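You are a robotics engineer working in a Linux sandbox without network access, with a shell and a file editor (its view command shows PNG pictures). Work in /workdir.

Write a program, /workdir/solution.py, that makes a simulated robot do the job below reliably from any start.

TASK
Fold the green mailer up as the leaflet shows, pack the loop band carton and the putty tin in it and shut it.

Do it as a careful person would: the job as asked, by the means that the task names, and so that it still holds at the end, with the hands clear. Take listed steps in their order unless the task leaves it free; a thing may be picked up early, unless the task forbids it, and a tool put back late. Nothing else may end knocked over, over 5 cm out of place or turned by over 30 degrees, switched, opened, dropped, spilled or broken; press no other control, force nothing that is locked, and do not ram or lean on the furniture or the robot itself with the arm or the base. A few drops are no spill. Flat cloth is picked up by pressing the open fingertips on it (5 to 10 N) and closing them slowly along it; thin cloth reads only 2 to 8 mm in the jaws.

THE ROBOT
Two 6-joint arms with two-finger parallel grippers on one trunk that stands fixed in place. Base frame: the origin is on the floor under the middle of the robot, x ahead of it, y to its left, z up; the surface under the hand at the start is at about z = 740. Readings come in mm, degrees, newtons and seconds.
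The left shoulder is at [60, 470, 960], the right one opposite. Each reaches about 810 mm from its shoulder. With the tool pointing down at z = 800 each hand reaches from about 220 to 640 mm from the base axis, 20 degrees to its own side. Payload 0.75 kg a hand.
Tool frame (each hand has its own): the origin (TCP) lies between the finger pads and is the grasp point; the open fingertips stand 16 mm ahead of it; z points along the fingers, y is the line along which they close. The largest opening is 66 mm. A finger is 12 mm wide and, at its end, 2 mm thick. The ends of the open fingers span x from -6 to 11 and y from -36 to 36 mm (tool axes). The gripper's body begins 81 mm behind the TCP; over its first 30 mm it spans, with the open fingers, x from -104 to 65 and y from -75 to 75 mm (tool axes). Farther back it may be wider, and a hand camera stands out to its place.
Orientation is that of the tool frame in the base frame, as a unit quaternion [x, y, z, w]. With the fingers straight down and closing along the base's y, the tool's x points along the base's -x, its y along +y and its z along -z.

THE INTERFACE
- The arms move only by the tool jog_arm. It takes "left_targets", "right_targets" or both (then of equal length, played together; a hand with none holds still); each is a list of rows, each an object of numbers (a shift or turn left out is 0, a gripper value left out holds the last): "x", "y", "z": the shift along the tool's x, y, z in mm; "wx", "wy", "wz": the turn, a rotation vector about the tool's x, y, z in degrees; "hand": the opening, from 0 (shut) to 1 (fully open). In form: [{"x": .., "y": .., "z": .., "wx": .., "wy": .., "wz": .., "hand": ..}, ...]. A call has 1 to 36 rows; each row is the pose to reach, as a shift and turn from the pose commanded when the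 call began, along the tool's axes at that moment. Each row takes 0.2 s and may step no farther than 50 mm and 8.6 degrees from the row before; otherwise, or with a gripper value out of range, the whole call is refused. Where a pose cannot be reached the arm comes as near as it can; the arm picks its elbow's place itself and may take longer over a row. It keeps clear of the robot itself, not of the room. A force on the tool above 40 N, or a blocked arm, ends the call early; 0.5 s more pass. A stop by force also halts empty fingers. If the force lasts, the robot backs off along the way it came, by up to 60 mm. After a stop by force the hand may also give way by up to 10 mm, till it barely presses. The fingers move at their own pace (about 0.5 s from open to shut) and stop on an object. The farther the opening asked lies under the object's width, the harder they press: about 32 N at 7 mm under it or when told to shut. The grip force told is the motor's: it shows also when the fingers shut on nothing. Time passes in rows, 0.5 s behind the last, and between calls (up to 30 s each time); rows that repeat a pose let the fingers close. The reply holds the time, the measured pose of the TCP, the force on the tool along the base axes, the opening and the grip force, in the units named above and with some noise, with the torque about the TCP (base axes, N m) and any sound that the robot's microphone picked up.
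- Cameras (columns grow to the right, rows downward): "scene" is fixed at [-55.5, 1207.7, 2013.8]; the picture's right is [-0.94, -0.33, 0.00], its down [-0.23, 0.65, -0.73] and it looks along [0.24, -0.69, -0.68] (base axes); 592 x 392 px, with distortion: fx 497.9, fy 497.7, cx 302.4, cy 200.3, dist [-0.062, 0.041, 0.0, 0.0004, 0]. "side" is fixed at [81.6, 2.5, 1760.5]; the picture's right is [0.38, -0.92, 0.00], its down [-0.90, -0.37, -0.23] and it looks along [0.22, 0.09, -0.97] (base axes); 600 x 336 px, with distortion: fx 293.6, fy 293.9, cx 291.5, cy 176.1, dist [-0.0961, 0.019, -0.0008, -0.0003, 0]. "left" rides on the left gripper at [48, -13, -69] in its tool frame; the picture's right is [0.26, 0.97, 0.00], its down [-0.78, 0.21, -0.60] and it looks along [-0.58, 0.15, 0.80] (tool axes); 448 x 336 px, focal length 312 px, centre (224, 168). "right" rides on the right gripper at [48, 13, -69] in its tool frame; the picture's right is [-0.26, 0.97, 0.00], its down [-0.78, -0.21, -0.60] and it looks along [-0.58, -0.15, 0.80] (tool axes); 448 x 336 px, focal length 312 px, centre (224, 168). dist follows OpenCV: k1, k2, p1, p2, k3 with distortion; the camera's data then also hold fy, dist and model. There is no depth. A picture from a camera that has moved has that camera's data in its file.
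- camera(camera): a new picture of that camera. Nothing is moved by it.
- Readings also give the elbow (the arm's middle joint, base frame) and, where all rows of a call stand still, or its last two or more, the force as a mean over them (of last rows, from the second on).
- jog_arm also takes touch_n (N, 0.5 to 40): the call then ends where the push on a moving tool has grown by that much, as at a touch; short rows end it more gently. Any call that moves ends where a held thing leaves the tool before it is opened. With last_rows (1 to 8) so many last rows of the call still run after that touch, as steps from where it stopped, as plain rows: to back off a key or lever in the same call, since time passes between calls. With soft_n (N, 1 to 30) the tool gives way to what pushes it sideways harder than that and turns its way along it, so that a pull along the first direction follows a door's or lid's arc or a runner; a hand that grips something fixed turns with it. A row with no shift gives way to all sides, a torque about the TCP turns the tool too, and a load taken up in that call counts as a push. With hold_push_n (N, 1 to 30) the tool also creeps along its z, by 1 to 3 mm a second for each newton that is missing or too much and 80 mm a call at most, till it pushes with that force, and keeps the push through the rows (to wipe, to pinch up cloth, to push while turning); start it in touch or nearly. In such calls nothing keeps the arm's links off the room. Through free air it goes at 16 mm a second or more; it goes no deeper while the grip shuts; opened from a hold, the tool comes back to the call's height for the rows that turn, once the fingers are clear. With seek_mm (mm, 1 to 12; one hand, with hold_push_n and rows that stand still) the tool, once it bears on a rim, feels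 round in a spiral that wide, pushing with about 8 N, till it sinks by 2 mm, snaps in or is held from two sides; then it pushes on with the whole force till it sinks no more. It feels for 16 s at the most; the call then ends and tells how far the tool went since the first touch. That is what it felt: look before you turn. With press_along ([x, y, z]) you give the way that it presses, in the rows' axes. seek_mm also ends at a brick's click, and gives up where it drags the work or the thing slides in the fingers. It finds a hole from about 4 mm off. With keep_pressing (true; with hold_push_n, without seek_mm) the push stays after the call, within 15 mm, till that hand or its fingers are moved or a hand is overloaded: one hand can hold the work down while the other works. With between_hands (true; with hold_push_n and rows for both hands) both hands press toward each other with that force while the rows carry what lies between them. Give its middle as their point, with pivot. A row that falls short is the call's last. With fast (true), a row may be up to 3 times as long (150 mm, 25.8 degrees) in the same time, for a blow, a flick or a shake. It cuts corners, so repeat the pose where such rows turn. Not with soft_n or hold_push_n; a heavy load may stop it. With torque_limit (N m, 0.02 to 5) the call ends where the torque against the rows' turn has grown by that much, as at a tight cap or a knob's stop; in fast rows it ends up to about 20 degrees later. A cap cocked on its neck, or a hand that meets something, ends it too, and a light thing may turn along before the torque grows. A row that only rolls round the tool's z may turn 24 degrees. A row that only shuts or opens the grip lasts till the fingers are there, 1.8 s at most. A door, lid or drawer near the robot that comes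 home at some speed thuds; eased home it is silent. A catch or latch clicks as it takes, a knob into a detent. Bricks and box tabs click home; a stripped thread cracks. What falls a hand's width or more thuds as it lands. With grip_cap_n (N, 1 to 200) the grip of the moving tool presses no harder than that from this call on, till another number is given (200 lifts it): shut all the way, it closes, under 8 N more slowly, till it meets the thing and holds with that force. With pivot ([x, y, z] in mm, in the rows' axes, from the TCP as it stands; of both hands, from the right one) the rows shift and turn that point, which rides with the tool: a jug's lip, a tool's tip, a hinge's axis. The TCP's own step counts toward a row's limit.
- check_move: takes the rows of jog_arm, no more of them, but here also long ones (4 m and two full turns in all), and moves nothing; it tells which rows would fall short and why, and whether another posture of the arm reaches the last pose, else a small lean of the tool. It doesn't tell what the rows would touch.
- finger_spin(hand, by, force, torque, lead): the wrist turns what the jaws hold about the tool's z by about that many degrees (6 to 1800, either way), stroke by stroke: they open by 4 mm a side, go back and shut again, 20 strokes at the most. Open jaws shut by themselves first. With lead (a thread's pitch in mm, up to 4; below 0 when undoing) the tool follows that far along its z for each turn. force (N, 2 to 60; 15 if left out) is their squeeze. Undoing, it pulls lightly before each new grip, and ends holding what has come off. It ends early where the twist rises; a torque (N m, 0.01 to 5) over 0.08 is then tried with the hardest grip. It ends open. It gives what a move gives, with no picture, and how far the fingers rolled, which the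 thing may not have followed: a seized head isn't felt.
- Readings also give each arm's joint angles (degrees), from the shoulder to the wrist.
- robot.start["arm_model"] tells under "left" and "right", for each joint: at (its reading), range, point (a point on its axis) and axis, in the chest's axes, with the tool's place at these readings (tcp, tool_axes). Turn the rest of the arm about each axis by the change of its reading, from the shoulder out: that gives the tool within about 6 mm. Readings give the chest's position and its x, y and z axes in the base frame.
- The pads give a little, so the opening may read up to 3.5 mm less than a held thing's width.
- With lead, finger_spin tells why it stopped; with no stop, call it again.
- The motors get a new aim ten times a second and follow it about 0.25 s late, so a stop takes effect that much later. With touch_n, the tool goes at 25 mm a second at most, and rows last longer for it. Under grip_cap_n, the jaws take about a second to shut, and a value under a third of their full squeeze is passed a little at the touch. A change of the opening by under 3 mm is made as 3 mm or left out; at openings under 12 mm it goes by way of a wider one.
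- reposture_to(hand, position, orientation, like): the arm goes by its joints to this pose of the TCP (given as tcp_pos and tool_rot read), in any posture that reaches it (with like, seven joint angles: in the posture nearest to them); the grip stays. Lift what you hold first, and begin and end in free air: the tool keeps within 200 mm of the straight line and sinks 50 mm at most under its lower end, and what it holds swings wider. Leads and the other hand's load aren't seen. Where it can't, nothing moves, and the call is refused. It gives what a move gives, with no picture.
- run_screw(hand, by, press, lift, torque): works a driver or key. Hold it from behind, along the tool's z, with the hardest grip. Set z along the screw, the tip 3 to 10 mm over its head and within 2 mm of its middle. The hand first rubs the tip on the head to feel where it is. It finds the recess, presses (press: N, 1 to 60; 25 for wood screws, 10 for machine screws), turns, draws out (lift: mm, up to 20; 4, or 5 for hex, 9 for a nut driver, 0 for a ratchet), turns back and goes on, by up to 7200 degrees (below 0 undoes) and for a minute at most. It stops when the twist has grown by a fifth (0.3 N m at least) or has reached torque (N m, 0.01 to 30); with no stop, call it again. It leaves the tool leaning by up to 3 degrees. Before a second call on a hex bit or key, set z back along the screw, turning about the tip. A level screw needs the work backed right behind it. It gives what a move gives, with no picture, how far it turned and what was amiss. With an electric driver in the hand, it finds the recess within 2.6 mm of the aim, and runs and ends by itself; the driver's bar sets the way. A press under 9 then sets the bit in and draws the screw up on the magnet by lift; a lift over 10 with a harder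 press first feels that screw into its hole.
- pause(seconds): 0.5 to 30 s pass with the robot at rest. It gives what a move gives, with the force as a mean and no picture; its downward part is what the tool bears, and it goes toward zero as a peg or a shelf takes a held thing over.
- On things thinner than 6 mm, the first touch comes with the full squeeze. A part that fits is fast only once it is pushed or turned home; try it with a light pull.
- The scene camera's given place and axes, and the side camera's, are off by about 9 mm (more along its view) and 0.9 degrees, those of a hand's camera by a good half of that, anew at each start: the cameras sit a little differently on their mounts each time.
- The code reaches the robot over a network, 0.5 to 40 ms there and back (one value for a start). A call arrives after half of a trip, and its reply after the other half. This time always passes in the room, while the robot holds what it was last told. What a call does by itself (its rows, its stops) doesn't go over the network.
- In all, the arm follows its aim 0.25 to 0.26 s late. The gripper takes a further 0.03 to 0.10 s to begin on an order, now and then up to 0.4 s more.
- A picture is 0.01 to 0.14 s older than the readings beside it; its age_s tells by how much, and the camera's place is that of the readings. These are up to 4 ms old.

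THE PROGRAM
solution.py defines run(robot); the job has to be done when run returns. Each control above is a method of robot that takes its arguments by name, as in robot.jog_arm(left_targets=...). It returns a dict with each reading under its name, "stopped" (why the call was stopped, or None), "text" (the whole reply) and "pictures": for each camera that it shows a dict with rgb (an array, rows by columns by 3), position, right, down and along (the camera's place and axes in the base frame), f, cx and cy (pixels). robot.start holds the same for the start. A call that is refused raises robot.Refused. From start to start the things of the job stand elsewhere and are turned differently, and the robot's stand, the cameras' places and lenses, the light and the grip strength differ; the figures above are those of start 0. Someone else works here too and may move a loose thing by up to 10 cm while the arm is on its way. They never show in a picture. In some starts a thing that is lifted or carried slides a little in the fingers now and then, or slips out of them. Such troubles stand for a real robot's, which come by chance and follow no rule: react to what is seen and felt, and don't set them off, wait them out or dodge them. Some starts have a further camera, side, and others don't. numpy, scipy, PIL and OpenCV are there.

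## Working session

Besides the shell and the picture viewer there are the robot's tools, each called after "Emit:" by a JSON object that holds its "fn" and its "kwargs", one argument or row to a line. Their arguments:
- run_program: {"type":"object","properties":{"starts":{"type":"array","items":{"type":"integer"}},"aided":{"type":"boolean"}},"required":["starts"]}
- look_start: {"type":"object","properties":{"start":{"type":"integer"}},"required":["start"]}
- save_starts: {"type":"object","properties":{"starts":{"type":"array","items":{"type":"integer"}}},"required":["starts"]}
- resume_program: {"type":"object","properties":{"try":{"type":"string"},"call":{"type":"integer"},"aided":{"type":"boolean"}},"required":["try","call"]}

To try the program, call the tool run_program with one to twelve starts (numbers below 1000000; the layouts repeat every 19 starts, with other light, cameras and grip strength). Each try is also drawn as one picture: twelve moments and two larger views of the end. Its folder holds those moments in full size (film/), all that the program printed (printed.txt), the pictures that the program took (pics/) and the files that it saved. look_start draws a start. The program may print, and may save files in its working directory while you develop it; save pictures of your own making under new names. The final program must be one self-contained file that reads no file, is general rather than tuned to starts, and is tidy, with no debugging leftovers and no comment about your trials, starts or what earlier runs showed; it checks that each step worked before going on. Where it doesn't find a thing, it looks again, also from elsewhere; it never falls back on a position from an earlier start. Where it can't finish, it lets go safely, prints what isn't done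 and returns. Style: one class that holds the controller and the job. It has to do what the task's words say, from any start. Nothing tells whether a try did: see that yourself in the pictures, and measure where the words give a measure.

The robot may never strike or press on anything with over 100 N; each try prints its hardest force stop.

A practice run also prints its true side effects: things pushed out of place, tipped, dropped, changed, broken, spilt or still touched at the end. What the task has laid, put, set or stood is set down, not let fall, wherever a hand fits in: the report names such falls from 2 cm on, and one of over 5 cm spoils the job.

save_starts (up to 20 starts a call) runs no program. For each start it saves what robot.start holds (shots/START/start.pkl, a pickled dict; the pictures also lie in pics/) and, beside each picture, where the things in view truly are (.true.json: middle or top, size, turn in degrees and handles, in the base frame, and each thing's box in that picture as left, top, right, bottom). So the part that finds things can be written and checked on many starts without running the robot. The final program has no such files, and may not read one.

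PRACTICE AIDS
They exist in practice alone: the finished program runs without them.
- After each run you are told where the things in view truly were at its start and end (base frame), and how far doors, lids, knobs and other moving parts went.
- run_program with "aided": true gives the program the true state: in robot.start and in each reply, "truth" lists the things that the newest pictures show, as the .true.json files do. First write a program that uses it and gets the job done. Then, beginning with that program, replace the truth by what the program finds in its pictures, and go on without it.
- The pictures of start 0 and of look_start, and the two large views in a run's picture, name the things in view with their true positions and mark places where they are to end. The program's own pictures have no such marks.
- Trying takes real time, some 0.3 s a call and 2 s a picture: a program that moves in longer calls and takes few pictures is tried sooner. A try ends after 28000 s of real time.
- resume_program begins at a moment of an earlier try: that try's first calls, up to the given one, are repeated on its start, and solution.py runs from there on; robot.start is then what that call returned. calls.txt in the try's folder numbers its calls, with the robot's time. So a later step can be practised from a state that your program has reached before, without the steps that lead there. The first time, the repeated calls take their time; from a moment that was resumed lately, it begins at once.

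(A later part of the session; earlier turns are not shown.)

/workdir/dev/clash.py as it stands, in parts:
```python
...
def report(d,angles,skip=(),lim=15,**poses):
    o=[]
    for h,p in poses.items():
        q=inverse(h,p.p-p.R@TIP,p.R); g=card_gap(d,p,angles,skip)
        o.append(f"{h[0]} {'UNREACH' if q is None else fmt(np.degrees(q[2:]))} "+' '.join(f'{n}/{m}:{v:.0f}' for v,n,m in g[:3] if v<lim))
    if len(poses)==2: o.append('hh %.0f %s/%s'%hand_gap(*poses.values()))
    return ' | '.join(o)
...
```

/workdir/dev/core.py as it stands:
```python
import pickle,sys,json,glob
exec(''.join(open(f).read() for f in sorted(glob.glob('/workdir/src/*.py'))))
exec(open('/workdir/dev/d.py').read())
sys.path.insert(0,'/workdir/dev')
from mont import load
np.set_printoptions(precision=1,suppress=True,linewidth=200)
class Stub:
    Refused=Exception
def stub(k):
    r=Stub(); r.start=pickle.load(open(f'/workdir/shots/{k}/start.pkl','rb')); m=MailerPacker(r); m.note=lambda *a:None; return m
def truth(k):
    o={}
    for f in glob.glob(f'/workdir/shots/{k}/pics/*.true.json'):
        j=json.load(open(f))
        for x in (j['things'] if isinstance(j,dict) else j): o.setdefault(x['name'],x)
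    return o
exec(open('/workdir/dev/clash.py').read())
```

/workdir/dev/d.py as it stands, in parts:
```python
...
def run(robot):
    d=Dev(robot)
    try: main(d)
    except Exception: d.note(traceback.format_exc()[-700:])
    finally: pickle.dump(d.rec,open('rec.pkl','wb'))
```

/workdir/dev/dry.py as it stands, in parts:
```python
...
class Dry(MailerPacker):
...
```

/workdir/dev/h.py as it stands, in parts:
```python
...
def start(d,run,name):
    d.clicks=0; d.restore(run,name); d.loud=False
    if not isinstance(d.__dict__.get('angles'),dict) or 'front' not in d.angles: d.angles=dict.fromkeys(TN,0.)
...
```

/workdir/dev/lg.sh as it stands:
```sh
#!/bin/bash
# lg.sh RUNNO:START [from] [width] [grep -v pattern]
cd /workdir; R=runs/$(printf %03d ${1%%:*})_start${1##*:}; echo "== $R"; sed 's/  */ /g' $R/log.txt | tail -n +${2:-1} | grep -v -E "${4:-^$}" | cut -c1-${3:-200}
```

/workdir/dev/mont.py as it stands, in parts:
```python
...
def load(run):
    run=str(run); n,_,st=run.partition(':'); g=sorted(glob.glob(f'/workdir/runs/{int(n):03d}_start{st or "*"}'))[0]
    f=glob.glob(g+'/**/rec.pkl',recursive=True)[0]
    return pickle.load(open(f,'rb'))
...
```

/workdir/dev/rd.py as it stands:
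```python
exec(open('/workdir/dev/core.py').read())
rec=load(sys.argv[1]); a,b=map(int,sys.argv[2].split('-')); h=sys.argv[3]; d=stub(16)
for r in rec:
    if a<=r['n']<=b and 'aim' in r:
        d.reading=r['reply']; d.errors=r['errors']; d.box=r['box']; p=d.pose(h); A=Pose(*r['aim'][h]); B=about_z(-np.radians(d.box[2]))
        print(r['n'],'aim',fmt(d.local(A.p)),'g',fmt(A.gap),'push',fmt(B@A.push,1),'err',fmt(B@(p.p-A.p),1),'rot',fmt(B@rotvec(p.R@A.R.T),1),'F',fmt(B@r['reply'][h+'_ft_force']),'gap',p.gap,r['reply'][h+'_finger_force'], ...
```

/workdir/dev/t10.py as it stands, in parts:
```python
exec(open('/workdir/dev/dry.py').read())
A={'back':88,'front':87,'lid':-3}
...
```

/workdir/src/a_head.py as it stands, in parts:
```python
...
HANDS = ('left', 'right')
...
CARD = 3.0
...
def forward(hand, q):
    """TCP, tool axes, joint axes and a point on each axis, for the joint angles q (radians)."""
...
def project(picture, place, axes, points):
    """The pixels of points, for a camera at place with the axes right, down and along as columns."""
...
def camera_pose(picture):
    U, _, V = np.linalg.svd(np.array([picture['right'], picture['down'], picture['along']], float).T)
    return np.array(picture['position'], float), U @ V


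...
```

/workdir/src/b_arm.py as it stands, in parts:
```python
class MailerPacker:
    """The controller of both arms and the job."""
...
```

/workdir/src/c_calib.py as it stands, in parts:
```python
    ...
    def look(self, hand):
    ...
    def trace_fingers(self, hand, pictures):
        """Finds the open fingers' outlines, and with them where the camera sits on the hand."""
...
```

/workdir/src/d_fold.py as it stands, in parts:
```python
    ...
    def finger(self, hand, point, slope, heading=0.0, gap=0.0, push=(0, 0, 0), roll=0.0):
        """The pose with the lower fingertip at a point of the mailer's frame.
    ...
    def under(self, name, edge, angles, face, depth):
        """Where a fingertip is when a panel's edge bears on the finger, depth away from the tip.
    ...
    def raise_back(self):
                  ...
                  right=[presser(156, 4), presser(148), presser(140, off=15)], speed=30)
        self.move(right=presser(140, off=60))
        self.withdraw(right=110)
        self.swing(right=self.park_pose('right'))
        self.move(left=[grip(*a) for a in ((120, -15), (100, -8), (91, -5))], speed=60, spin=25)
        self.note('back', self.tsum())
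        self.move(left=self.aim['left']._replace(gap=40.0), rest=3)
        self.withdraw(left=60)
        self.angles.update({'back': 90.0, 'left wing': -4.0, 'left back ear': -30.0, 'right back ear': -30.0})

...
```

```bash
cd /workdir; cat dev/d.py | head -150; cat dev/job.py dev/h.py dev/mk2.sh
```

```text
import pickle, time, traceback
class Spy:
    def __init__(s,robot,dev): s._r=robot; s._d=dev; s.start=robot.start; s.Refused=robot.Refused
    def __getattr__(s,name):
        def call(**kw):
            r=getattr(s._r,name)(**kw); s._d.seen(name,kw,r); return r
        return call
def fmt(v,d=0):
    if isinstance(v,(np.ndarray,list,tuple)): return ','.join(fmt(t,d) for t in v)
    if isinstance(v,(float,np.floating)): return f'{v:.{d}f}'
    return str(v)
class Dev(MailerPacker):
    def __init__(s,robot):
        s.f=open('log.txt','w'); s.rec=[]; s.n=0; s.tag=''; s.loud=False; s.ta={}; s.truth=robot.start.get('truth'); s.snaps={}; s.tbox=None
        if 'arm_model' in robot.start and len(robot.start.get('pictures',{}))>2: MailerPacker.__init__(s,Spy(robot,s))
        else: s.robot=Spy(robot,s); s.reading=robot.start
    def note(s,*a): print(s.n,*[fmt(x,2) for x in a],file=s.f,flush=True)
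    def tsum(s):
        t=s.truth or []; o=[]
        for x in t:
            n=x['name']
            if n=='green mailer': s.tbox=np.array([*x['centre'][:2],x['yaw']+90.]); o.append('@%d,%d,%d y%d t%d'%(*x['centre'],x['yaw']+90,x['tilt']))
            elif 'now' in x:
                k=''.join(w[0] for w in n.split()[2:]).upper(); s.ta[k]=x['now']
                if abs(x['now'])>0.5: o.append(k+':%g'%x['now'])
        return ' '.join(sorted(o))
    def seen(s,name,kw,r):
        s.n+=1
        if 'truth' in r: s.truth=r['truth']
        d=dict(kind='cam' if name=='camera' else name,n=s.n,tag=s.tag,cam=kw.get('camera'),reply=dict(r),state={k:v for k,v in s.reading.items() if k not in('pictures','text','truth')},box=None if s.box is None else s.box.copy(),errors={h:e.copy() for h,e in s.errors.items()})
        s.rec.append(d); t=s.tsum()
        if name=='camera' and s.loud: s.note('cam',kw['camera'],s.tag,t)
    def play(s,plan):
        stop=MailerPacker.play(s,plan); ok=not stop; r=s.reading
        extra=[l[:110] for l in r['text'].split('\n') if not l.startswith(('t:','left_','right_','chest','left joints allow','right joints allow','truth','stops so'))]
        s.rec[-1]['cmd']=dict(s.command); s.rec[-1]['aim']={h:tuple(a) for h,a in s.aim.items()}
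        if s.loud or not ok or extra:
            o=[]
            for h,rows in plan.items():
                a=rows[-1][0]; p=s.pose(h); B=about_z(-np.radians(s.box[2])) if s.box is not None else np.eye(3)
                o.append(f"{h[0]} {fmt(s.local(a.p)) if s.box is not None else ''} e {fmt(B@(p.p-a.p),1)} F {fmt(B@r[h+'_ft_force'])} g{p.gap:.0f}")
            s.note(s.tag,' | '.join(o),(r['stopped'] or '')[:60],*extra,s.tsum())
        return stop
    def shot(s,*cams,tag=None):
        if tag is not None: s.tag=tag
        for c in cams: s.robot.camera(camera=c)
    SKIP=('robot','f','rec','snaps','reading','truth','ta')
    def snap(s,name):
        st={k:v for k,v in s.__dict__.items() if k not in s.SKIP}; st['aim']={h:tuple(a) for h,a in s.aim.items()}
        pickle.dump(st,open(f'snap_{name}.pkl','wb')); s.note('SNAP',name)
    def restore(s,run,name):
        st=pickle.load(open(f'/workdir/runs/{run}/snap_{name}.pkl','rb')); s.__dict__.update(st); s.aim={h:Pose(*a) for h,a in st['aim'].items()}
def finger(d,uvw,f,inward,gap,push=(0,0,0),cam=-1):
    """pose with the outer finger's inner tip edge at uvw; inward = way toward the other finger"""
    z=unit(d.way(*f)); y=d.way(*inward); y=unit(y-z*(y@z)); R=tool_axes(z,cam*np.cross(y,z))
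    return Pose(d.at(*uvw)+y*gap/2,R,gap,d.way(*push))
def run(robot):
    d=Dev(robot)
    try: main(d)
    except Exception: d.note(traceback.format_exc()[-700:])
    finally: pickle.dump(d.rec,open('rec.pkl','wb'))
def main(d):
    d.hide=()
    names=[n for n,_ in Dev.stages(d)]; first=0
    if RESUME: start(d,*RESUME); first=names.index(RESUME[1])+1
    for name,step in d.stages()[first:]:
        d.tag=name; step(); d.snap(name)
        if name=='cal': d.tsum(); d.off=0 if d.tbox is None else d.box-d.tbox
        if name==STOP: break
TN={'front':'FW','back':'BW','lid':'L','flap':'TF'}
for _h in HANDS:
    for _a,_b in (('front ear','FE'),('back ear','BE'),('wall','OW'),('rim','WT'),('lining','IW'),('wing','LW')): TN[_h+' '+_a]=_h[0].upper()+_b
def sync(d):
    d.shot('side'); d.note('sync',d.tbox-d.box,d.tsum()); d.box=d.tbox.copy(); d.angles={k:d.ta.get(v,0.) for k,v in TN.items()}
def wait(d,s): d.reading=d.robot.pause(seconds=s); d.note('waited',d.tsum())
def _located(s,ranges,share):
    s.tsum(); off=s.__dict__.get('off',0)
    s.note('LOC',fmt(s.box),'d',fmt(s.box-s.tbox-off,1) if s.tbox is not None else '','sh',share,' '.join(f"{TN[k]}={s.angles[k]:.0f}({s.ta.get(TN[k],0):.0f})" for k in s.angles if k in ranges or abs(s.angles[k]-s.ta.get(TN[k],0))>5))
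Dev.located=_located
def start(d,run,name):
    d.clicks=0; d.restore(run,name); d.loud=False
    if not isinstance(d.__dict__.get('angles'),dict) or 'front' not in d.angles: d.angles=dict.fromkeys(TN,0.)
_mr=MailerPacker.motor_rows
def _motor_rows(s,hand,poses):
    worst=min((min(g for g in card_gap(s,p,s.angles) if g[1]!='finger') for p in poses[::2]+poses[-1:]))
    hh=min(hand_gap(p,s.aim[OTHER[hand]]) for p in poses[-1:])
    if worst[0]<2 and s.loud: s.note('  CLASH',hand,*worst)
    return _mr(s,hand,poses)


_ts=Dev.tsum
def _tsum(s):
    t=_ts(s); return ' '.join(w for w in t.split() if ':' not in w or abs(float(w.split(':')[1]))>2)
Dev.tsum=_tsum
def _tsum2(s):
    t=_ts(s); return ' '.join(w for w in t.split() if ':' not in w or w.split(':')[0] not in s.__dict__.get('hide',()) and abs(float(w.split(':')[1]))>2)
Dev.tsum=_tsum2
def _titem(s,item):
    for x in s.truth or []:
        if x['name']==item.name: return 'T '+fmt(x['centre'])+' y%d t%d'%(x['yaw'],x.get('tilt',0))
    return ''
Dev.titem=_titem
#!/bin/sh
cd /workdir; cat src/*.py dev/d.py dev/clash.py "$@" > solution.py; python3 -m py_compile solution.py
```

```bash
cd /workdir; python3 dev/mont.py 64:11 7-21 c=4 s=0.6
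```

```text
(404, 1076, 3)
```

View /workdir/dev/a.png

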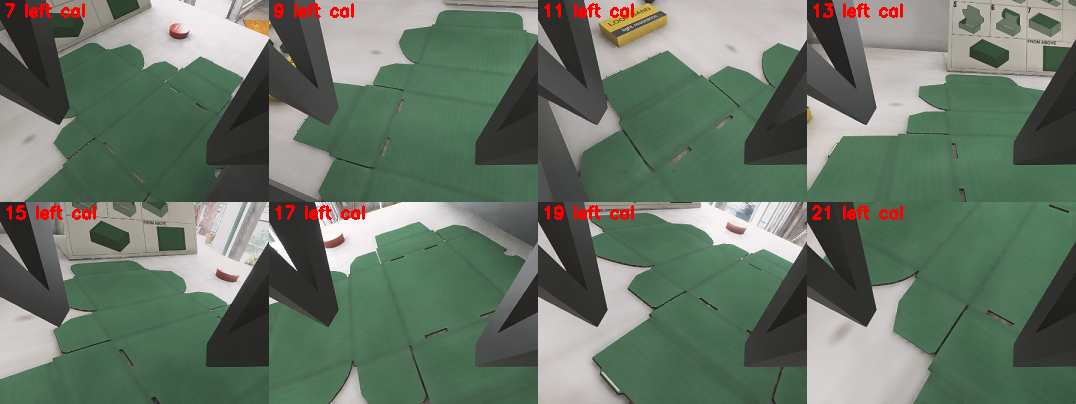

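```bash
cd /workdir; cat dev/fake.py | head -60; cat > dev/tf.py <<'E'
import sys,pickle,numpy as np,cv2,glob
sys.path.insert(0,'/workdir/dev')
from mont import load
src=''.join(open(f).read() for f in sorted(glob.glob('/workdir/src/*.py')))
exec(src)
def mk(run,hand):
    rec=load(run); st=int(run.split(':')[1])%19
    class R: start=pickle.load(open(f'/workdir/shots/{st}/start.pkl','rb'))
    d=MailerPacker(R); d.note=print
    pics=[]
    for r in rec:
        if r['kind']=='cam' and r['cam']==hand and len(pics)<8:
            d.reading=r['state']; R.camera=staticmethod(lambda camera,r=r:r['reply']); pics.append(d.look(hand))
    # mount from this run
    p=pics[0]; place,axes=camera_pose(p); P,Rm=forward(hand,p['q'])[:2]; d.mount[hand]=Rm.T@(place-P),Rm.T@axes
    return d,pics
if __name__=='__main__':
    d,pics=mk(sys.argv[1],sys.argv[2])
    print(d.trace_fingers(sys.argv[2],pics),d.errors[sys.argv[2]][12:15])
    b=np.max([p['chroma'] for p in pics],0); dk=np.max([p['rgb'].mean(-1) for p in pics],0)
    im=np.hstack([np.clip(b*5,0,255),dk,d.clear_view[sys.argv[2]]*255])[::-1,::-1]
    cv2.imwrite('dev/a.png',im)
E
python3 dev/tf.py 64:11 left
```

```text
# smoke test of solution.py on a kinematic stand-in (world follows the controller's belief): python3 dev/fake.py START
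import sys,os,pickle,glob,json,time
os.makedirs('/tmp/fake',exist_ok=True); os.chdir('/tmp/fake')
G={}; exec(compile(open('/workdir/solution.py').read(),'solution.py','exec'),G); globals().update({k:v for k,v in G.items() if not k.startswith('__')})
K=int(sys.argv[1]); Item.__hash__=lambda s:hash(s.name)
class Fake:
    class Refused(Exception): pass
    def __init__(s):
        s.start=pickle.load(open(f'/workdir/shots/{K}/start.pkl','rb')); s.r={k:v for k,v in s.start.items() if k!='pictures'}; s.n=0; s.t=0; s.pics=0
        T={}
        for f in glob.glob(f'/workdir/shots/{K}/pics/*.true.json'):
            j=json.load(open(f))
            for x in (j['things'] if isinstance(j,dict) else j): T.setdefault(x['name'],x)
        m=T['green mailer']; s.box=np.array([*m['centre'][:2],m['yaw']+90.]); s.items={i:np.array([*T[i.name]['centre'][:2],740,T[i.name]['yaw']],float) for i in(CARTON,TIN)}
        s.cmd={h:(np.array(s.r[h+'_tcp_pos'],float),Rotation.from_quat(s.r[h+'_tool_rot']).as_matrix()) for h in HANDS}; s.held={}; s.mount={}
        for h in HANDS:
            c,A=camera_pose(s.start['pictures'][h]); p,R=s.cmd[h]; s.mount[h]=R.T@(c-p),R.T@A
    def me(s):
        f=sys._getframe()
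        while not isinstance(f.f_locals.get('self'),MailerPacker): f=f.f_back
        return f.f_locals['self']
    def reply(s,text='',pics={}):
        s.n+=1; me=s.me()
        for h in HANDS:
            p,R=s.cmd[h]; q=inverse(h,p,R); a=me.aim[h]
            w=me.loads(h,q,(0,0,0))[0]; p,R=forward(h,q-np.radians(JOINT_BIAS+JOINT_SAG*w))[:2]
            s.r[h+'_tcp_pos']=p.tolist(); s.r[h+'_tool_rot']=Rotation.from_matrix(R).as_quat().tolist()
            if h in s.held:
                i,d,dy=s.held[h]; s.items[i]=np.append(p+R@d,np.degrees(np.arctan2(R[1,1],R[0,1]))+dy)
        return dict(s.r,text=text,stopped=None,pictures=pics,t=s.t)
    def jog_arm(s,left_targets=None,right_targets=None,**k):
        for h,rows in zip(HANDS,(left_targets,right_targets)):
            if not rows: continue
            assert len(rows)<=36; a=np.zeros(6)
            for r in rows:
                b=np.array([r[c] for c in('x','y','z','wx','wy','wz')])
                assert np.linalg.norm(b[:3]-a[:3])<50 and np.linalg.norm(rotvec(turn(a[3:]).T@turn(b[3:])))<8.6,('row too long',b-a); a=b
            p,R=s.cmd[h]; p,R=s.cmd[h]=p+R@a[:3],R@turn(a[3:]); g=r['hand']*66; s.r[h+'_finger_force']=30.*(g<1); n=len(rows)
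            if h in s.held and g>s.held[h][0].width: i=s.held.pop(h)[0]; s.items[i][2]=743 if abs(s.items[i][1])<120 else 740
            for i,x in s.items.items():
                if g<i.width and np.linalg.norm(x[:3]-p)<40 and h not in s.held: s.held[h]=i,R.T@(x[:3]-p),x[3]-np.degrees(np.arctan2(R[1,1],R[0,1]))
            if h in s.held: g=s.held[h][0].width-1; s.r[h+'_finger_force']=20.
            s.r[h+'_gripper_width']=max(g,1.5)
        s.t+=0.2*n+0.5
        return s.reply('click, click')
    def reposture_to(s,hand,position,orientation): s.cmd[hand]=np.array(position),Rotation.from_quat(orientation).as_matrix(); return s.reply()
    def pause(s,seconds): s.t+=seconds; return s.reply()
    def camera(s,camera):
        pic=dict(s.start['pictures'][camera]); me=s.me(); s.pics+=1
        if camera in HANDS:
            p,R=np.array(s.r[camera+'_tcp_pos']),Rotation.from_quat(s.r[camera+'_tool_rot']).as_matrix(); c,A=s.mount[camera]; cam=p+R@c,R@A
            if me.box is not None and len(me.sightings)>10 and 'right' in me.clear_view: s.box=me.box.copy()
            im=np.full((336,448,3),(200,195,195),np.uint8); B=about_z(-np.radians(s.box[2]))
            uv=np.stack(np.meshgrid(np.arange(448),np.arange(336)),-1).reshape(-1,2)
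            dep,gr=cast(shaped(me.angles),B@(cam[0]-[*s.box[:2],740]),rays_of(pic,B@cam[1],uv))
            im[np.isfinite(dep).reshape(336,448)]=(170,130,80); im[gr.reshape(336,448)]=(45,105,60)
            for i,x in s.items.items():
                P=me.corners(i,x)
                if ((P-cam[0])@cam[1][:,2]).min()>5: cv2.fillConvexPoly(im,cv2.convexHull(np.int32(project(pic,*cam,P)*8)),(200,160,30) if i is CARTON else (200,60,50),shift=3)
                if i is CARTON and ((P-cam[0])@cam[1][:,2]).min()>5: cv2.fillConvexPoly(im,cv2.convexHull(np.int32(project(pic,*cam,x[:3]+np.array([(u,v,19) for u in(-50,50) for v in(8,25)])@turn(x[3]*Z).T)*8)),(50,50,60),shift=3)
False [0. 0. 0.][ WARN:0@1.362] global loadsave.cpp:1063 imwrite_ Unsupported depth image for selected encoder is fallbacked to CV_8U.
```

View /workdir/dev/a.png

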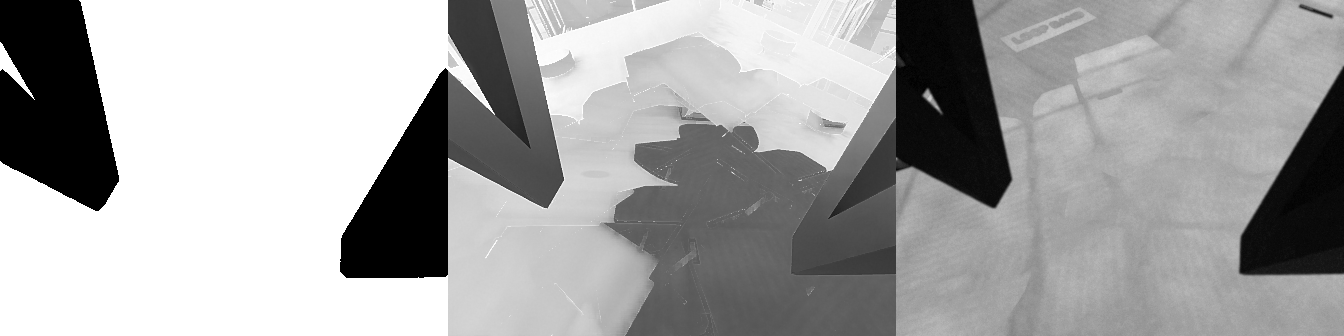

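```bash
cd /workdir; cat > dev/tf2.py <<'E'
import sys; sys.path.insert(0,'/workdir/dev')
import re,glob
s=open('/workdir/dev/tf.py').read().split("if __name__")[0].replace("exec(src)","exec(src.replace('        if found.mean() < 0.7','        print(x.round(1),found.mean(),np.median(np.abs(fit.fun)).round(2)); self.dbg=(project(picture, place + x, axes, points),edges,backdrop)\\n        if found.mean() < 0.7'))")
exec(s)
for a in sys.argv[1:]:
  for hand in HANDS:
    d,pics=mk(a,hand)
    if len(pics)<8: continue
    print(a,hand,end=' '); d.trace_fingers(hand,pics)
    if a==sys.argv[1] and hand=='left':
        px,e,b=d.dbg; im=cv2.cvtColor(cv2.resize(np.uint8(np.clip(b*5,0,255)),None,fx=2,fy=2),cv2.COLOR_GRAY2BGR)
        for p in px: cv2.circle(im,tuple(np.int32(2*p+1)),2,(0,0,255),-1)
        cv2.imwrite('dev/a.png',im[::-1,::-1])
E
python3 dev/tf2.py 64:11 64:3 64:7 64:14
```

```text
64:11 left [-6.9  1.1  8.4] 1.0 0.93
64:3 left [3.5 5.9 0.8] 1.0 0.28
64:3 right [-2.5  6.2  6.3] 0.9444444444444444 0.47
64:7 left [ 2.  -2.2 -7.9] 1.0 0.43
64:7 right [-2.5 -2.2  7.9] 1.0 0.42
64:14 left [-0.3 -4.1 -1.7] 1.0 0.74
64:14 right [-0.7 -4.7 -1.4] 1.0 0.69
```

View /workdir/dev/a.png

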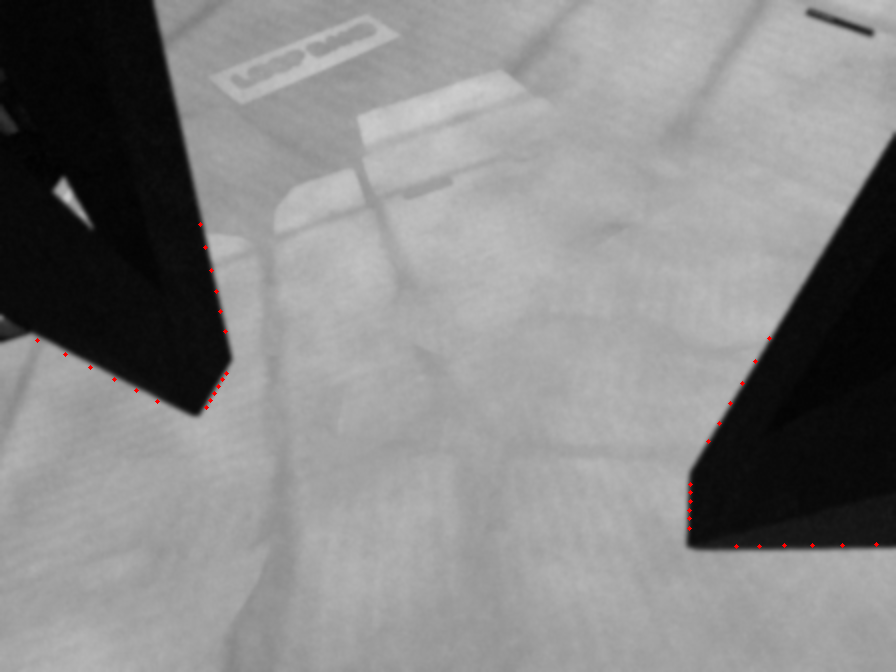

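```bash
cd /workdir; for s in 3 7; do bash dev/lg.sh 64:$s 0 150 | grep -E "crushed|back @|swept|LOC.*(BW|FW)|held|rolled|seated|leaned" | cut -c1-150; done; python3 dev/rd.py 64:14 95-99 right; python3 dev/rd.py 64:14 95-99 left;  python3 dev/rd.py 64:14 125-130 left; python3 dev/rd.py 64:3 155-160 left; cat dev/clash.py; sed -n 1,60p dev/dry.py
```

```text
117 crushed @400,-4,741 y-2 t0 BW:145.6 L:11.9 LBE:-18.6 LLW:-23.7 RBE:-18.6
123 back @399,2,743 y-2 t1 BW:88.5 LBE:-27.5 LLW:-3.6 RBE:-27.4
128 LOC 405,3,-1 d 0.1,0.7,0.4 sh 0.70 BW=87(88) LBE=-29(-28) LLW=-4(-4) RBE=-31(-27)
156 swept @409,2,741 y-6 t0 BW:87.7 FW:124.7 RBE:-27.4
159 crushed @456,9,741 y1 t0 BW:85.1 FW:63.7 LBE:-27.4 RBE:-27.3
165 LOC 462,11,2 d 1.1,0.5,-0.3 sh 0.84 FW=64(64) LFE=0(1) RFE=1(1)
208 swept @418,0,741 y-1 t0 BW:83.3 FW:134.4 RBE:-27.2
130 crushed @400,1,741 y0 t0 BW:146.5 L:10.9 LBE:-20.5 LLW:-24 RBE:-20.5
136 back @400,2,742 y0 t0 BW:88.1 LBE:-31.7 LLW:-5.5
141 LOC 407,4,0 d -0.4,1.5,-0.4 sh 0.74 BW=87(88) LBE=-34(-32) LLW=-6(-6) RBE=-35(-32)
167 swept @409,3,741 y-4 t0 BW:87.8 FW:124.1 RBE:-31.6
170 crushed @454,13,741 y4 t0 BW:86.4 FW:63.6 LBE:-31.5 RBE:-31.5
176 LOC 462,16,5 d -0.4,3.2,-0.2 sh 0.81 FW=64(64) LFE=0(-0) RFE=0(1)
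219 swept @418,0,741 y-4 t0 BW:85.2 FW:136.2 LFE:-2.2 RBE:-31.3 RFE:-2.2
222 crushed @431,-4,741 y-1 t0 BW:85.3 FW:145.4 LFE:-18.1 RBE:-31.2 RFE:-18.1
228 LOC 444,-1,1 d 0.9,2.3,-0.3 sh 0.92 FW=90(90) LFE=-19(-18) RFE=-18(-18)
240 held @395,-4,742 y-1 t0 BW:85.1 FW:84.9 LBE:-31.3 LFE:143.1 LLW:-6.8 RFE:-18.3
246 held @395,-5,741 y-1 t0 BW:84.3 FW:85.1 LBE:143.9 LFE:85 LLW:-6.8 RFE:-18.3
266 held @394,-6,742 y-1 t0 BW:84.2 FW:87.8 LBE:85.4 LFE:84.9 RBE:-31.1 RFE:140.4
272 held @394,-6,742 y-1 t0 BW:84 FW:87.9 LBE:85.4 LFE:84.9 RBE:146.1 RFE:83
292 rolled @396,-6,741 y0 t0 BW:85.4 FW:87.3 LBE:85.3 LFE:84.9 RBE:89.6 RFE:89.5 RIW:66.1 ROW:89.1 RWT:95.5
294 leaned 0 @395,-6,741 y-1 t0 BW:85.5 FW:87 LBE:85.3 LFE:84.9 RBE:90 RFE:90 RIW:101.9 ROW:90.4 RWT:78.4
295 leaned 2 @395,-6,741 y-1 t0 BW:85.5 FW:87 LBE:85.3 LFE:84.9 RBE:90 RFE:90 RIW:100.9 ROW:90.4 RWT:79.5
300 seated 2 -4.11,-93.86,67.34 @395,-6,741 y-1 t0 BW:88 FW:87.4 LBE:85.3 LFE:84.9 RBE:89.5 RFE:89.5 RIW:99.6 ROW:89.6 RWT:79.7
332 rolled @396,-9,742 y-2 t0 BW:88.4 FW:88 LBE:89.5 LFE:89.5 LIW:63.3 LOW:89.1 LWT:97.8 RBE:89.5 RFE:89.5 RIW:99.1 ROW:89.6 RWT:80.1
334 leaned 2 @395,-8,741 y-1 t0 FW:87.7 LBE:90 LFE:90 LIW:100.9 LLW:-6.7 LOW:90.4 LWT:79.5 RBE:89.5 RFE:89.5 RIW:99.1 ROW:89.6 RWT:80.1
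339 seated 2 -3.50,94.18,67.85 @393,-7,741 y0 t0 FW:87.9 LBE:89.5 LFE:89.5 LIW:99.5 LLW:-6.7 LOW:89.6 LWT:79.8 RBE:89.5 RFE:89.5 RIW:99.2 ROW:89.6 RWT
95 aim -40,-181,91 g 0 push 0.0,0.0,0.0 err 3.1,-1.3,-0.3 rot 0.3,0.1,0.1 F 8,6,-7 gap 0.0 23.7  []
96 aim 33,-60,49 g 0 push 0.0,0.0,0.0 err 0.7,0.1,-1.0 rot 0.1,-0.1,0.0 F 18,14,-6 gap 0.0 23.9  []
97 aim 23,-60,37 g 0 push 0.0,0.0,-4.0 err 2.2,0.0,-0.6 rot 0.3,-0.3,0.1 F 11,9,-3 gap 0.0 23.3  []
98 aim 13,-60,22 g 0 push 0.0,0.0,-10.0 err 8.3,-1.6,6.1 rot 0.8,-0.4,-1.0 F 6,1,16 gap 0.0 24.1  []
95 aim -37,121,107 g 0 push -1.1,0.0,-1.6 err 2.3,0.8,5.2 rot -0.1,-1.1,-0.6 F 6,-1,-1 gap 1.9 30.6  []
96 aim -37,121,107 g 0 push -1.1,0.0,-1.6 err 1.5,0.3,5.2 rot -0.1,-1.1,-0.6 F 5,-1,-0 gap 1.9 31.4  []
97 aim -37,121,107 g 0 push -1.1,0.0,-1.6 err 1.4,0.2,5.2 rot -0.1,-1.1,-0.6 F 5,0,-0 gap 1.9 31.0  []
98 aim -62,121,76 g 0 push -0.3,0.0,-1.0 err 2.2,0.2,5.4 rot -0.5,-1.5,-0.9 F -4,8,14 gap 2.6 31.1  []
125 aim -113,-50,12 g 36 push 0.0,0.0,0.0 err -0.6,-1.5,1.5 rot -0.3,0.3,-0.1 F -5,14,4 gap 36.0 0.1  []
126 aim -9,-50,45 g 36 push 1.8,-0.0,-6.8 err -4.8,-1.6,-2.9 rot 0.0,0.3,0.0 F -11,16,7 gap 36.0 0.2  []
127 aim -9,-50,45 g 36 push 1.8,-0.0,-6.8 err -4.2,-0.9,-3.2 rot 0.0,0.3,0.1 F -9,15,6 gap 36.0 0.4  []
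128 aim -9,-50,45 g 36 push 1.8,-0.0,-6.8 err -4.0,-0.8,-3.3 rot 0.0,0.3,0.1 F -10,13,6 gap 36.0 0.2  []
129 aim 5,-50,23 g 36 push 2.6,0.0,-9.7 err 2.4,-4.3,9.8 rot -0.6,-0.4,-0.4 F -4,3,18 gap 35.8 0.1  []
155 aim -113,-50,12 g 36 push 0.0,0.0,0.0 err 0.4,-1.7,0.3 rot -0.1,-0.1,-0.0 F -4,16,2 gap 35.6 0.1  []
156 aim -9,-50,45 g 36 push 1.8,-0.0,-6.8 err -7.5,-1.1,-4.2 rot 0.4,0.5,-0.2 F -11,14,6 gap 35.9 0.1  []
157 aim -9,-50,45 g 36 push 1.8,-0.0,-6.8 err -0.5,4.6,-8.5 rot 0.6,0.8,0.7 F -8,15,3 gap 35.9 0.2  []
158 aim -9,-50,45 g 36 push 1.8,-0.0,-6.8 err 2.5,6.7,-9.1 rot 0.6,0.8,0.8 F -8,13,2 gap 35.9 0.7  []
159 aim 5,-50,23 g 36 push 2.6,-0.0,-9.7 err 4.6,9.1,-13.7 rot 1.1,1.1,1.1 F -10,16,4 gap 35.6 0.1  []
def _grid(lo,hi,n=4):
    g=np.stack(np.meshgrid(*[np.linspace(a,b,max(2,int((b-a)/14)+1)) for a,b in zip(lo,hi)]),-1).reshape(-1,3)
    return g[(np.isclose(g,lo)|np.isclose(g,hi)).any(1)]
_PARTS=[(n,_grid(*p)) for n,p in zip(('rail','cam','housing','motor'),HAND_PARTS)]
def hand_points(pose):
    f=[]
    for z in np.arange(0,-82,-8.):
        t=16-z; k=min(t,26)/26; e=max(0,t-26)/71
        for x in (-1-8.6*k-8*e,4,8.9+5.6*k+5*e):
            for y in (2.2*k+2*e,1.7+10.6*k+14*e):
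                for s in (-1,1): f.append((x,s*((pose.gap or 0)/2+y),z))
    return [(n,pose.p+(P-TIP)@pose.R.T) for n,P in _PARTS+[('finger',np.array(f))]]
_SD=ndimage.distance_transform_edt(np.pad(SHEET[::4,::4]==0,60,constant_values=True))
def card_gap(d,pose,angles,skip=()):
    out=[]
    T,S=shaped(angles)
    for n,P in hand_points(pose):
        L=(P-[*d.box[:2],TABLE])@about_z(np.radians(d.box[2]))
        out.append((L[:,2].min(),n,'table')); out.append((np.maximum(P[:,0]-STAND_FRONT,P[:,2]-STAND_TOP).min(),n,'stand'))
        for k,name in enumerate(PANELS):
            if n=='finger' and name in skip: continue
            q=(L-S[k])@T[k]; c=np.clip(q,BOUNDS[k,0],BOUNDS[k,1]); ij=np.int32(c[:,:2]-SHEET_CORNER+60.5)
            out.append((np.hypot(np.linalg.norm(q-c,axis=1),_SD[ij[:,1],ij[:,0]]).min(),n,name))
    return sorted(o for o in out if not(o[1]=='finger' and o[2]=='table' and 'table' in skip))
def hand_gap(a,b):
    from scipy.spatial import cKDTree
    return min((cKDTree(P).query(Q)[0].min(),n,m) for n,P in hand_points(a) for m,Q in hand_points(b))
def report(d,angles,skip=(),lim=15,**poses):
    o=[]
    for h,p in poses.items():
        q=inverse(h,p.p-p.R@TIP,p.R); g=card_gap(d,p,angles,skip)
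        o.append(f"{h[0]} {'UNREACH' if q is None else fmt(np.degrees(q[2:]))} "+' '.join(f'{n}/{m}:{v:.0f}' for v,n,m in g[:3] if v<lim))
    if len(poses)==2: o.append('hh %.0f %s/%s'%hand_gap(*poses.values()))
    return ' | '.join(o)
def jmargin(h,p):
    q=inverse(h,p.p-p.R@TIP,p.R)
    if q is None: return -50
    q=np.degrees(q); return min(q[2]-35,q[4]-8,126-q[4],175-abs(q[3]),175-abs(q[5]),70-q[1])
exec(open('/workdir/dev/core.py').read())
import inspect as _i
class _R:
    def __init__(s,d): s.d=d
    def pause(s,**k): return s.d.reading
class Dry(MailerPacker):
    lim=6
    def __init__(s,box,angles={}):
        MailerPacker.__init__(s,stub(16).robot); s.robot=_R(s); s.box=np.array(box,float); s.angles.update(angles); s.lines={}; s.T=0
        s.aim={h:s.park_pose(h) for h in HANDS}
    def note(s,*a): pass
    def tsum(s): return ''
    def shot(s,*a,**k): pass
    def locate(s,*a,**k): pass
    def pose(s,h): return s.aim[h] if h in s.aim and hasattr(s,'lines') else MailerPacker.pose(s,h)
    def joints(s,h): return s.joints_for(h,s.aim[h]) if hasattr(s,'lines') else MailerPacker.joints(s,h)
    def motor_rows(s,h,poses): return [(p,0,0) for p in poses]
    def play(s,plan):
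        fr=[f for f in _i.stack()[2:] if f.function not in('move','swing','withdraw','press','hold','let_up','<module>')]
        where=' '.join(f'{f.function}:{f.lineno}' for f in fr[:2][::-1]) if fr else 'top'
        n=len(next(iter(plan.values()))); s.T+=n*0.2+0.5; bad={}
        for k in list(range(0,n,2))+[n-1]:
            for h,rows in plan.items(): s.aim[h]=rows[k][0]
            for h in plan:
                p=s.aim[h]; j=jmargin(h,p)
                if j<0: q=inverse(h,p.p-p.R@TIP,p.R); bad[h[0]+' joints']=min(bad.get(h[0]+' joints',(99,)),(j,fmt(np.degrees(q)) if q is not None else ''))
                for g,a,b in card_gap(s,p,s.angles,('table',)):
                    if g<s.lim and (a!='finger' or (s.fingers and b not in s.touch and g<2)): key=f'{h[0]} {a}/{b}'; bad[key]=min(bad.get(key,(99,)),(g,k/n))
            g,a,b=hand_gap(s.aim['left'],s.aim['right'])
            if g<20: bad['hh']=min(bad.get('hh',(99,)),(g,a+'/'+b))
        if bad: print(where,'; '.join(f'{k} {fmt(v[0])} ({fmt(v[1],1)})' for k,v in bad.items()))
        return 0
    fingers=False; touch=()
```

```bash
cd /workdir; cat dev/core.py | head -30; cat > dev/t20.py <<'E'
exec(open('/workdir/dev/dry.py').read())
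for box in ((410,10,0),):
  d=Dry(box,{'back':86,'left back ear':-30,'right back ear':-30})
  def pusher(angle,v,roll,slope=70,gap=36,heading=90):
    tip=d.under('front',(-124.1,v),{'front':angle},68,11)
    return d.finger('left',np.append(tip[:2],max(tip[2],2.0)),slope,heading,gap,(0,0,0),roll)
  for v,roll in((-50,180),(-35,180),(-35,0)):
    for hu,hv,hs,hh in((12,-86,47,0),(25,-86,47,0),(20,-86,50,-10)):
      print('v',v,roll,'holder',hu,hv,hs,hh)
      for a in(90,120,135,150,164):
        an={**d.angles,'front':a}
        print('  ',a,report(d,an,('floor','front','table'),12,left=pusher(a,v,roll),right=d.finger('right',(hu,hv,CARD),hs,hh)))
E
python3 dev/t20.py
```

```text
import pickle,sys,json,glob
exec(''.join(open(f).read() for f in sorted(glob.glob('/workdir/src/*.py'))))
exec(open('/workdir/dev/d.py').read())
sys.path.insert(0,'/workdir/dev')
from mont import load
np.set_printoptions(precision=1,suppress=True,linewidth=200)
class Stub:
    Refused=Exception
def stub(k):
    r=Stub(); r.start=pickle.load(open(f'/workdir/shots/{k}/start.pkl','rb')); m=MailerPacker(r); m.note=lambda *a:None; return m
def truth(k):
    o={}
    for f in glob.glob(f'/workdir/shots/{k}/pics/*.true.json'):
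        j=json.load(open(f))
        for x in (j['things'] if isinstance(j,dict) else j): o.setdefault(x['name'],x)
    return o
exec(open('/workdir/dev/clash.py').read())
v -50 180 holder 12 -86 47 0
   90 l 54,-20,66,-17  | r 97,74,36,-27 finger/right wall:6 housing/right wing:6 cam/right front ear:8 | hh 39 finger/rail
   120 l 48,-19,67,-20  | r 97,74,36,-27 cam/right front ear:5 finger/right wall:6 housing/right wing:6 | hh 23 housing/motor
   135 l 45,-19,67,-21  | r 97,74,36,-27 finger/right wall:6 housing/right wing:6 cam/right front ear:11 | hh 17 housing/motor
   150 l 43,-19,67,-22  | r 97,74,36,-27 finger/right wall:6 housing/right wing:6 finger/right front ear:9 | hh 6 housing/rail
   164 l 41,-19,67,-22  | r 97,74,36,-27 finger/right front ear:4 finger/right wall:6 housing/right wing:6 | hh 3 housing/rail
v -50 180 holder 25 -86 47 0
   90 l 54,-20,66,-17  | r 94,71,37,-25 motor/right wing:5 housing/right wing:5 finger/right wall:6 | hh 49 finger/rail
   120 l 48,-19,67,-20  | r 94,71,37,-25 motor/right wing:5 housing/right wing:5 cam/right front ear:5 | hh 29 housing/motor
   135 l 45,-19,67,-21  | r 94,71,37,-25 motor/right wing:5 housing/right wing:5 finger/right wall:6 | hh 20 housing/motor
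   150 l 43,-19,67,-22  | r 94,71,37,-25 motor/right wing:5 housing/right wing:5 finger/right wall:6 | hh 10 housing/motor
   164 l 41,-19,67,-22  | r 94,71,37,-25 motor/right wing:5 housing/right wing:5 finger/right wall:6 | hh 8 housing/motor
v -50 180 holder 20 -86 50 -10
   90 l 54,-20,66,-17  | r 87,58,44,-20 motor/right wing:0 housing/right wing:6 finger/right wall:7 | hh 44 finger/rail
   120 l 48,-19,67,-20  | r 87,58,44,-20 motor/right wing:0 housing/right wing:6 finger/right wall:7 | hh 28 finger/rail
   135 l 45,-19,67,-21  | r 87,58,44,-20 motor/right wing:0 housing/right wing:6 finger/right wall:7 | hh 21 housing/motor
   150 l 43,-19,67,-22  | r 87,58,44,-20 motor/right wing:0 housing/right wing:6 finger/right wall:7 | hh 9 housing/motor
   164 l 41,-19,67,-22  | r 87,58,44,-20 motor/right wing:0 housing/right wing:6 finger/right wall:7 | hh 5 housing/motor
v -35 180 holder 12 -86 47 0
   90 l 60,-21,62,-16  | r 97,74,36,-27 finger/right wall:6 housing/right wing:6 cam/right front ear:8 | hh 50 housing/motor
   120 l 55,-20,63,-19  | r 97,74,36,-27 cam/right front ear:5 finger/right wall:6 housing/right wing:6 | hh 31 housing/rail
   135 l 53,-20,63,-21  | r 97,74,36,-27 finger/right wall:6 housing/right wing:6 cam/right front ear:11 | hh 18 housing/rail
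   150 l 51,-20,63,-21  | r 97,74,36,-27 finger/right wall:6 housing/right wing:6 finger/right front ear:9 | hh 6 housing/rail
   164 l 50,-20,63,-22  | r 97,74,36,-27 finger/right front ear:4 finger/right wall:6 housing/right wing:6 | hh 3 housing/rail
v -35 180 holder 25 -86 47 0
   90 l 60,-21,62,-16  | r 94,71,37,-25 motor/right wing:5 housing/right wing:5 finger/right wall:6 | hh 59 housing/motor
   120 l 55,-20,63,-19  | r 94,71,37,-25 motor/right wing:5 housing/right wing:5 cam/right front ear:5 | hh 38 housing/motor
   135 l 53,-20,63,-21  | r 94,71,37,-25 motor/right wing:5 housing/right wing:5 finger/right wall:6 | hh 28 housing/rail
   150 l 51,-20,63,-21  | r 94,71,37,-25 motor/right wing:5 housing/right wing:5 finger/right wall:6 | hh 16 housing/rail
   164 l 50,-20,63,-22  | r 94,71,37,-25 motor/right wing:5 housing/right wing:5 finger/right wall:6 | hh 10 housing/rail
v -35 180 holder 20 -86 50 -10
   90 l 60,-21,62,-16  | r 87,58,44,-20 motor/right wing:0 housing/right wing:6 finger/right wall:7 | hh 54 finger/rail
   120 l 55,-20,63,-19  | r 87,58,44,-20 motor/right wing:0 housing/right wing:6 finger/right wall:7 | hh 39 housing/motor
   135 l 53,-20,63,-21  | r 87,58,44,-20 motor/right wing:0 housing/right wing:6 finger/right wall:7 | hh 26 housing/rail
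   150 l 51,-20,63,-21  | r 87,58,44,-20 motor/right wing:0 housing/right wing:6 finger/right wall:7 | hh 15 housing/rail
   164 l 50,-20,63,-22  | r 87,58,44,-20 motor/right wing:0 housing/right wing:6 finger/right wall:7 | hh 9 housing/rail
v -35 0 holder 12 -86 47 0
   90 l 64,-21,61,164  | r 97,74,36,-27 finger/right wall:6 housing/right wing:6 cam/right front ear:8 | hh 37 cam/rail
   120 l 59,-20,62,161  | r 97,74,36,-27 cam/right front ear:5 finger/right wall:6 housing/right wing:6 | hh 13 cam/rail
   135 l 56,-20,62,160  | r 97,74,36,-27 finger/right wall:6 housing/right wing:6 cam/right front ear:11 | hh 3 cam/rail
   150 l 55,-20,61,159  | r 97,74,36,-27 finger/right wall:6 housing/right wing:6 finger/right front ear:9 | hh 8 cam/rail
   164 l 53,-20,61,159  | r 97,74,36,-27 finger/right front ear:4 finger/right wall:6 housing/right wing:6 | hh 8 cam/rail
v -35 0 holder 25 -86 47 0
   90 l 64,-21,61,164  | r 94,71,37,-25 motor/right wing:5 housing/right wing:5 finger/right wall:6 | hh 50 cam/rail
   120 l 59,-20,62,161  | r 94,71,37,-25 motor/right wing:5 housing/right wing:5 cam/right front ear:5 | hh 24 cam/rail
   135 l 56,-20,62,160  | r 94,71,37,-25 motor/right wing:5 housing/right wing:5 finger/right wall:6 | hh 12 cam/rail
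   150 l 55,-20,61,159  | r 94,71,37,-25 motor/right wing:5 housing/right wing:5 finger/right wall:6 | hh 9 cam/rail
   164 l 53,-20,61,159  | r 94,71,37,-25 motor/right wing:5 housing/right wing:5 finger/right wall:6 | hh 7 cam/rail
v -35 0 holder 20 -86 50 -10
   90 l 64,-21,61,164  | r 87,58,44,-20 motor/right wing:0 housing/right wing:6 finger/right wall:7 | hh 47 cam/rail
   120 l 59,-20,62,161  | r 87,58,44,-20 motor/right wing:0 housing/right wing:6 finger/right wall:7 | hh 21 cam/rail
   135 l 56,-20,62,160  | r 87,58,44,-20 motor/right wing:0 housing/right wing:6 finger/right wall:7 | hh 10 cam/rail
   150 l 55,-20,61,159  | r 87,58,44,-20 motor/right wing:0 housing/right wing:6 finger/right wall:7 | hh 7 cam/rail
   164 l 53,-20,61,159  | r 87,58,44,-20 motor/right wing:0 housing/right wing:6 finger/right wall:7 | hh 7 cam/rail
```

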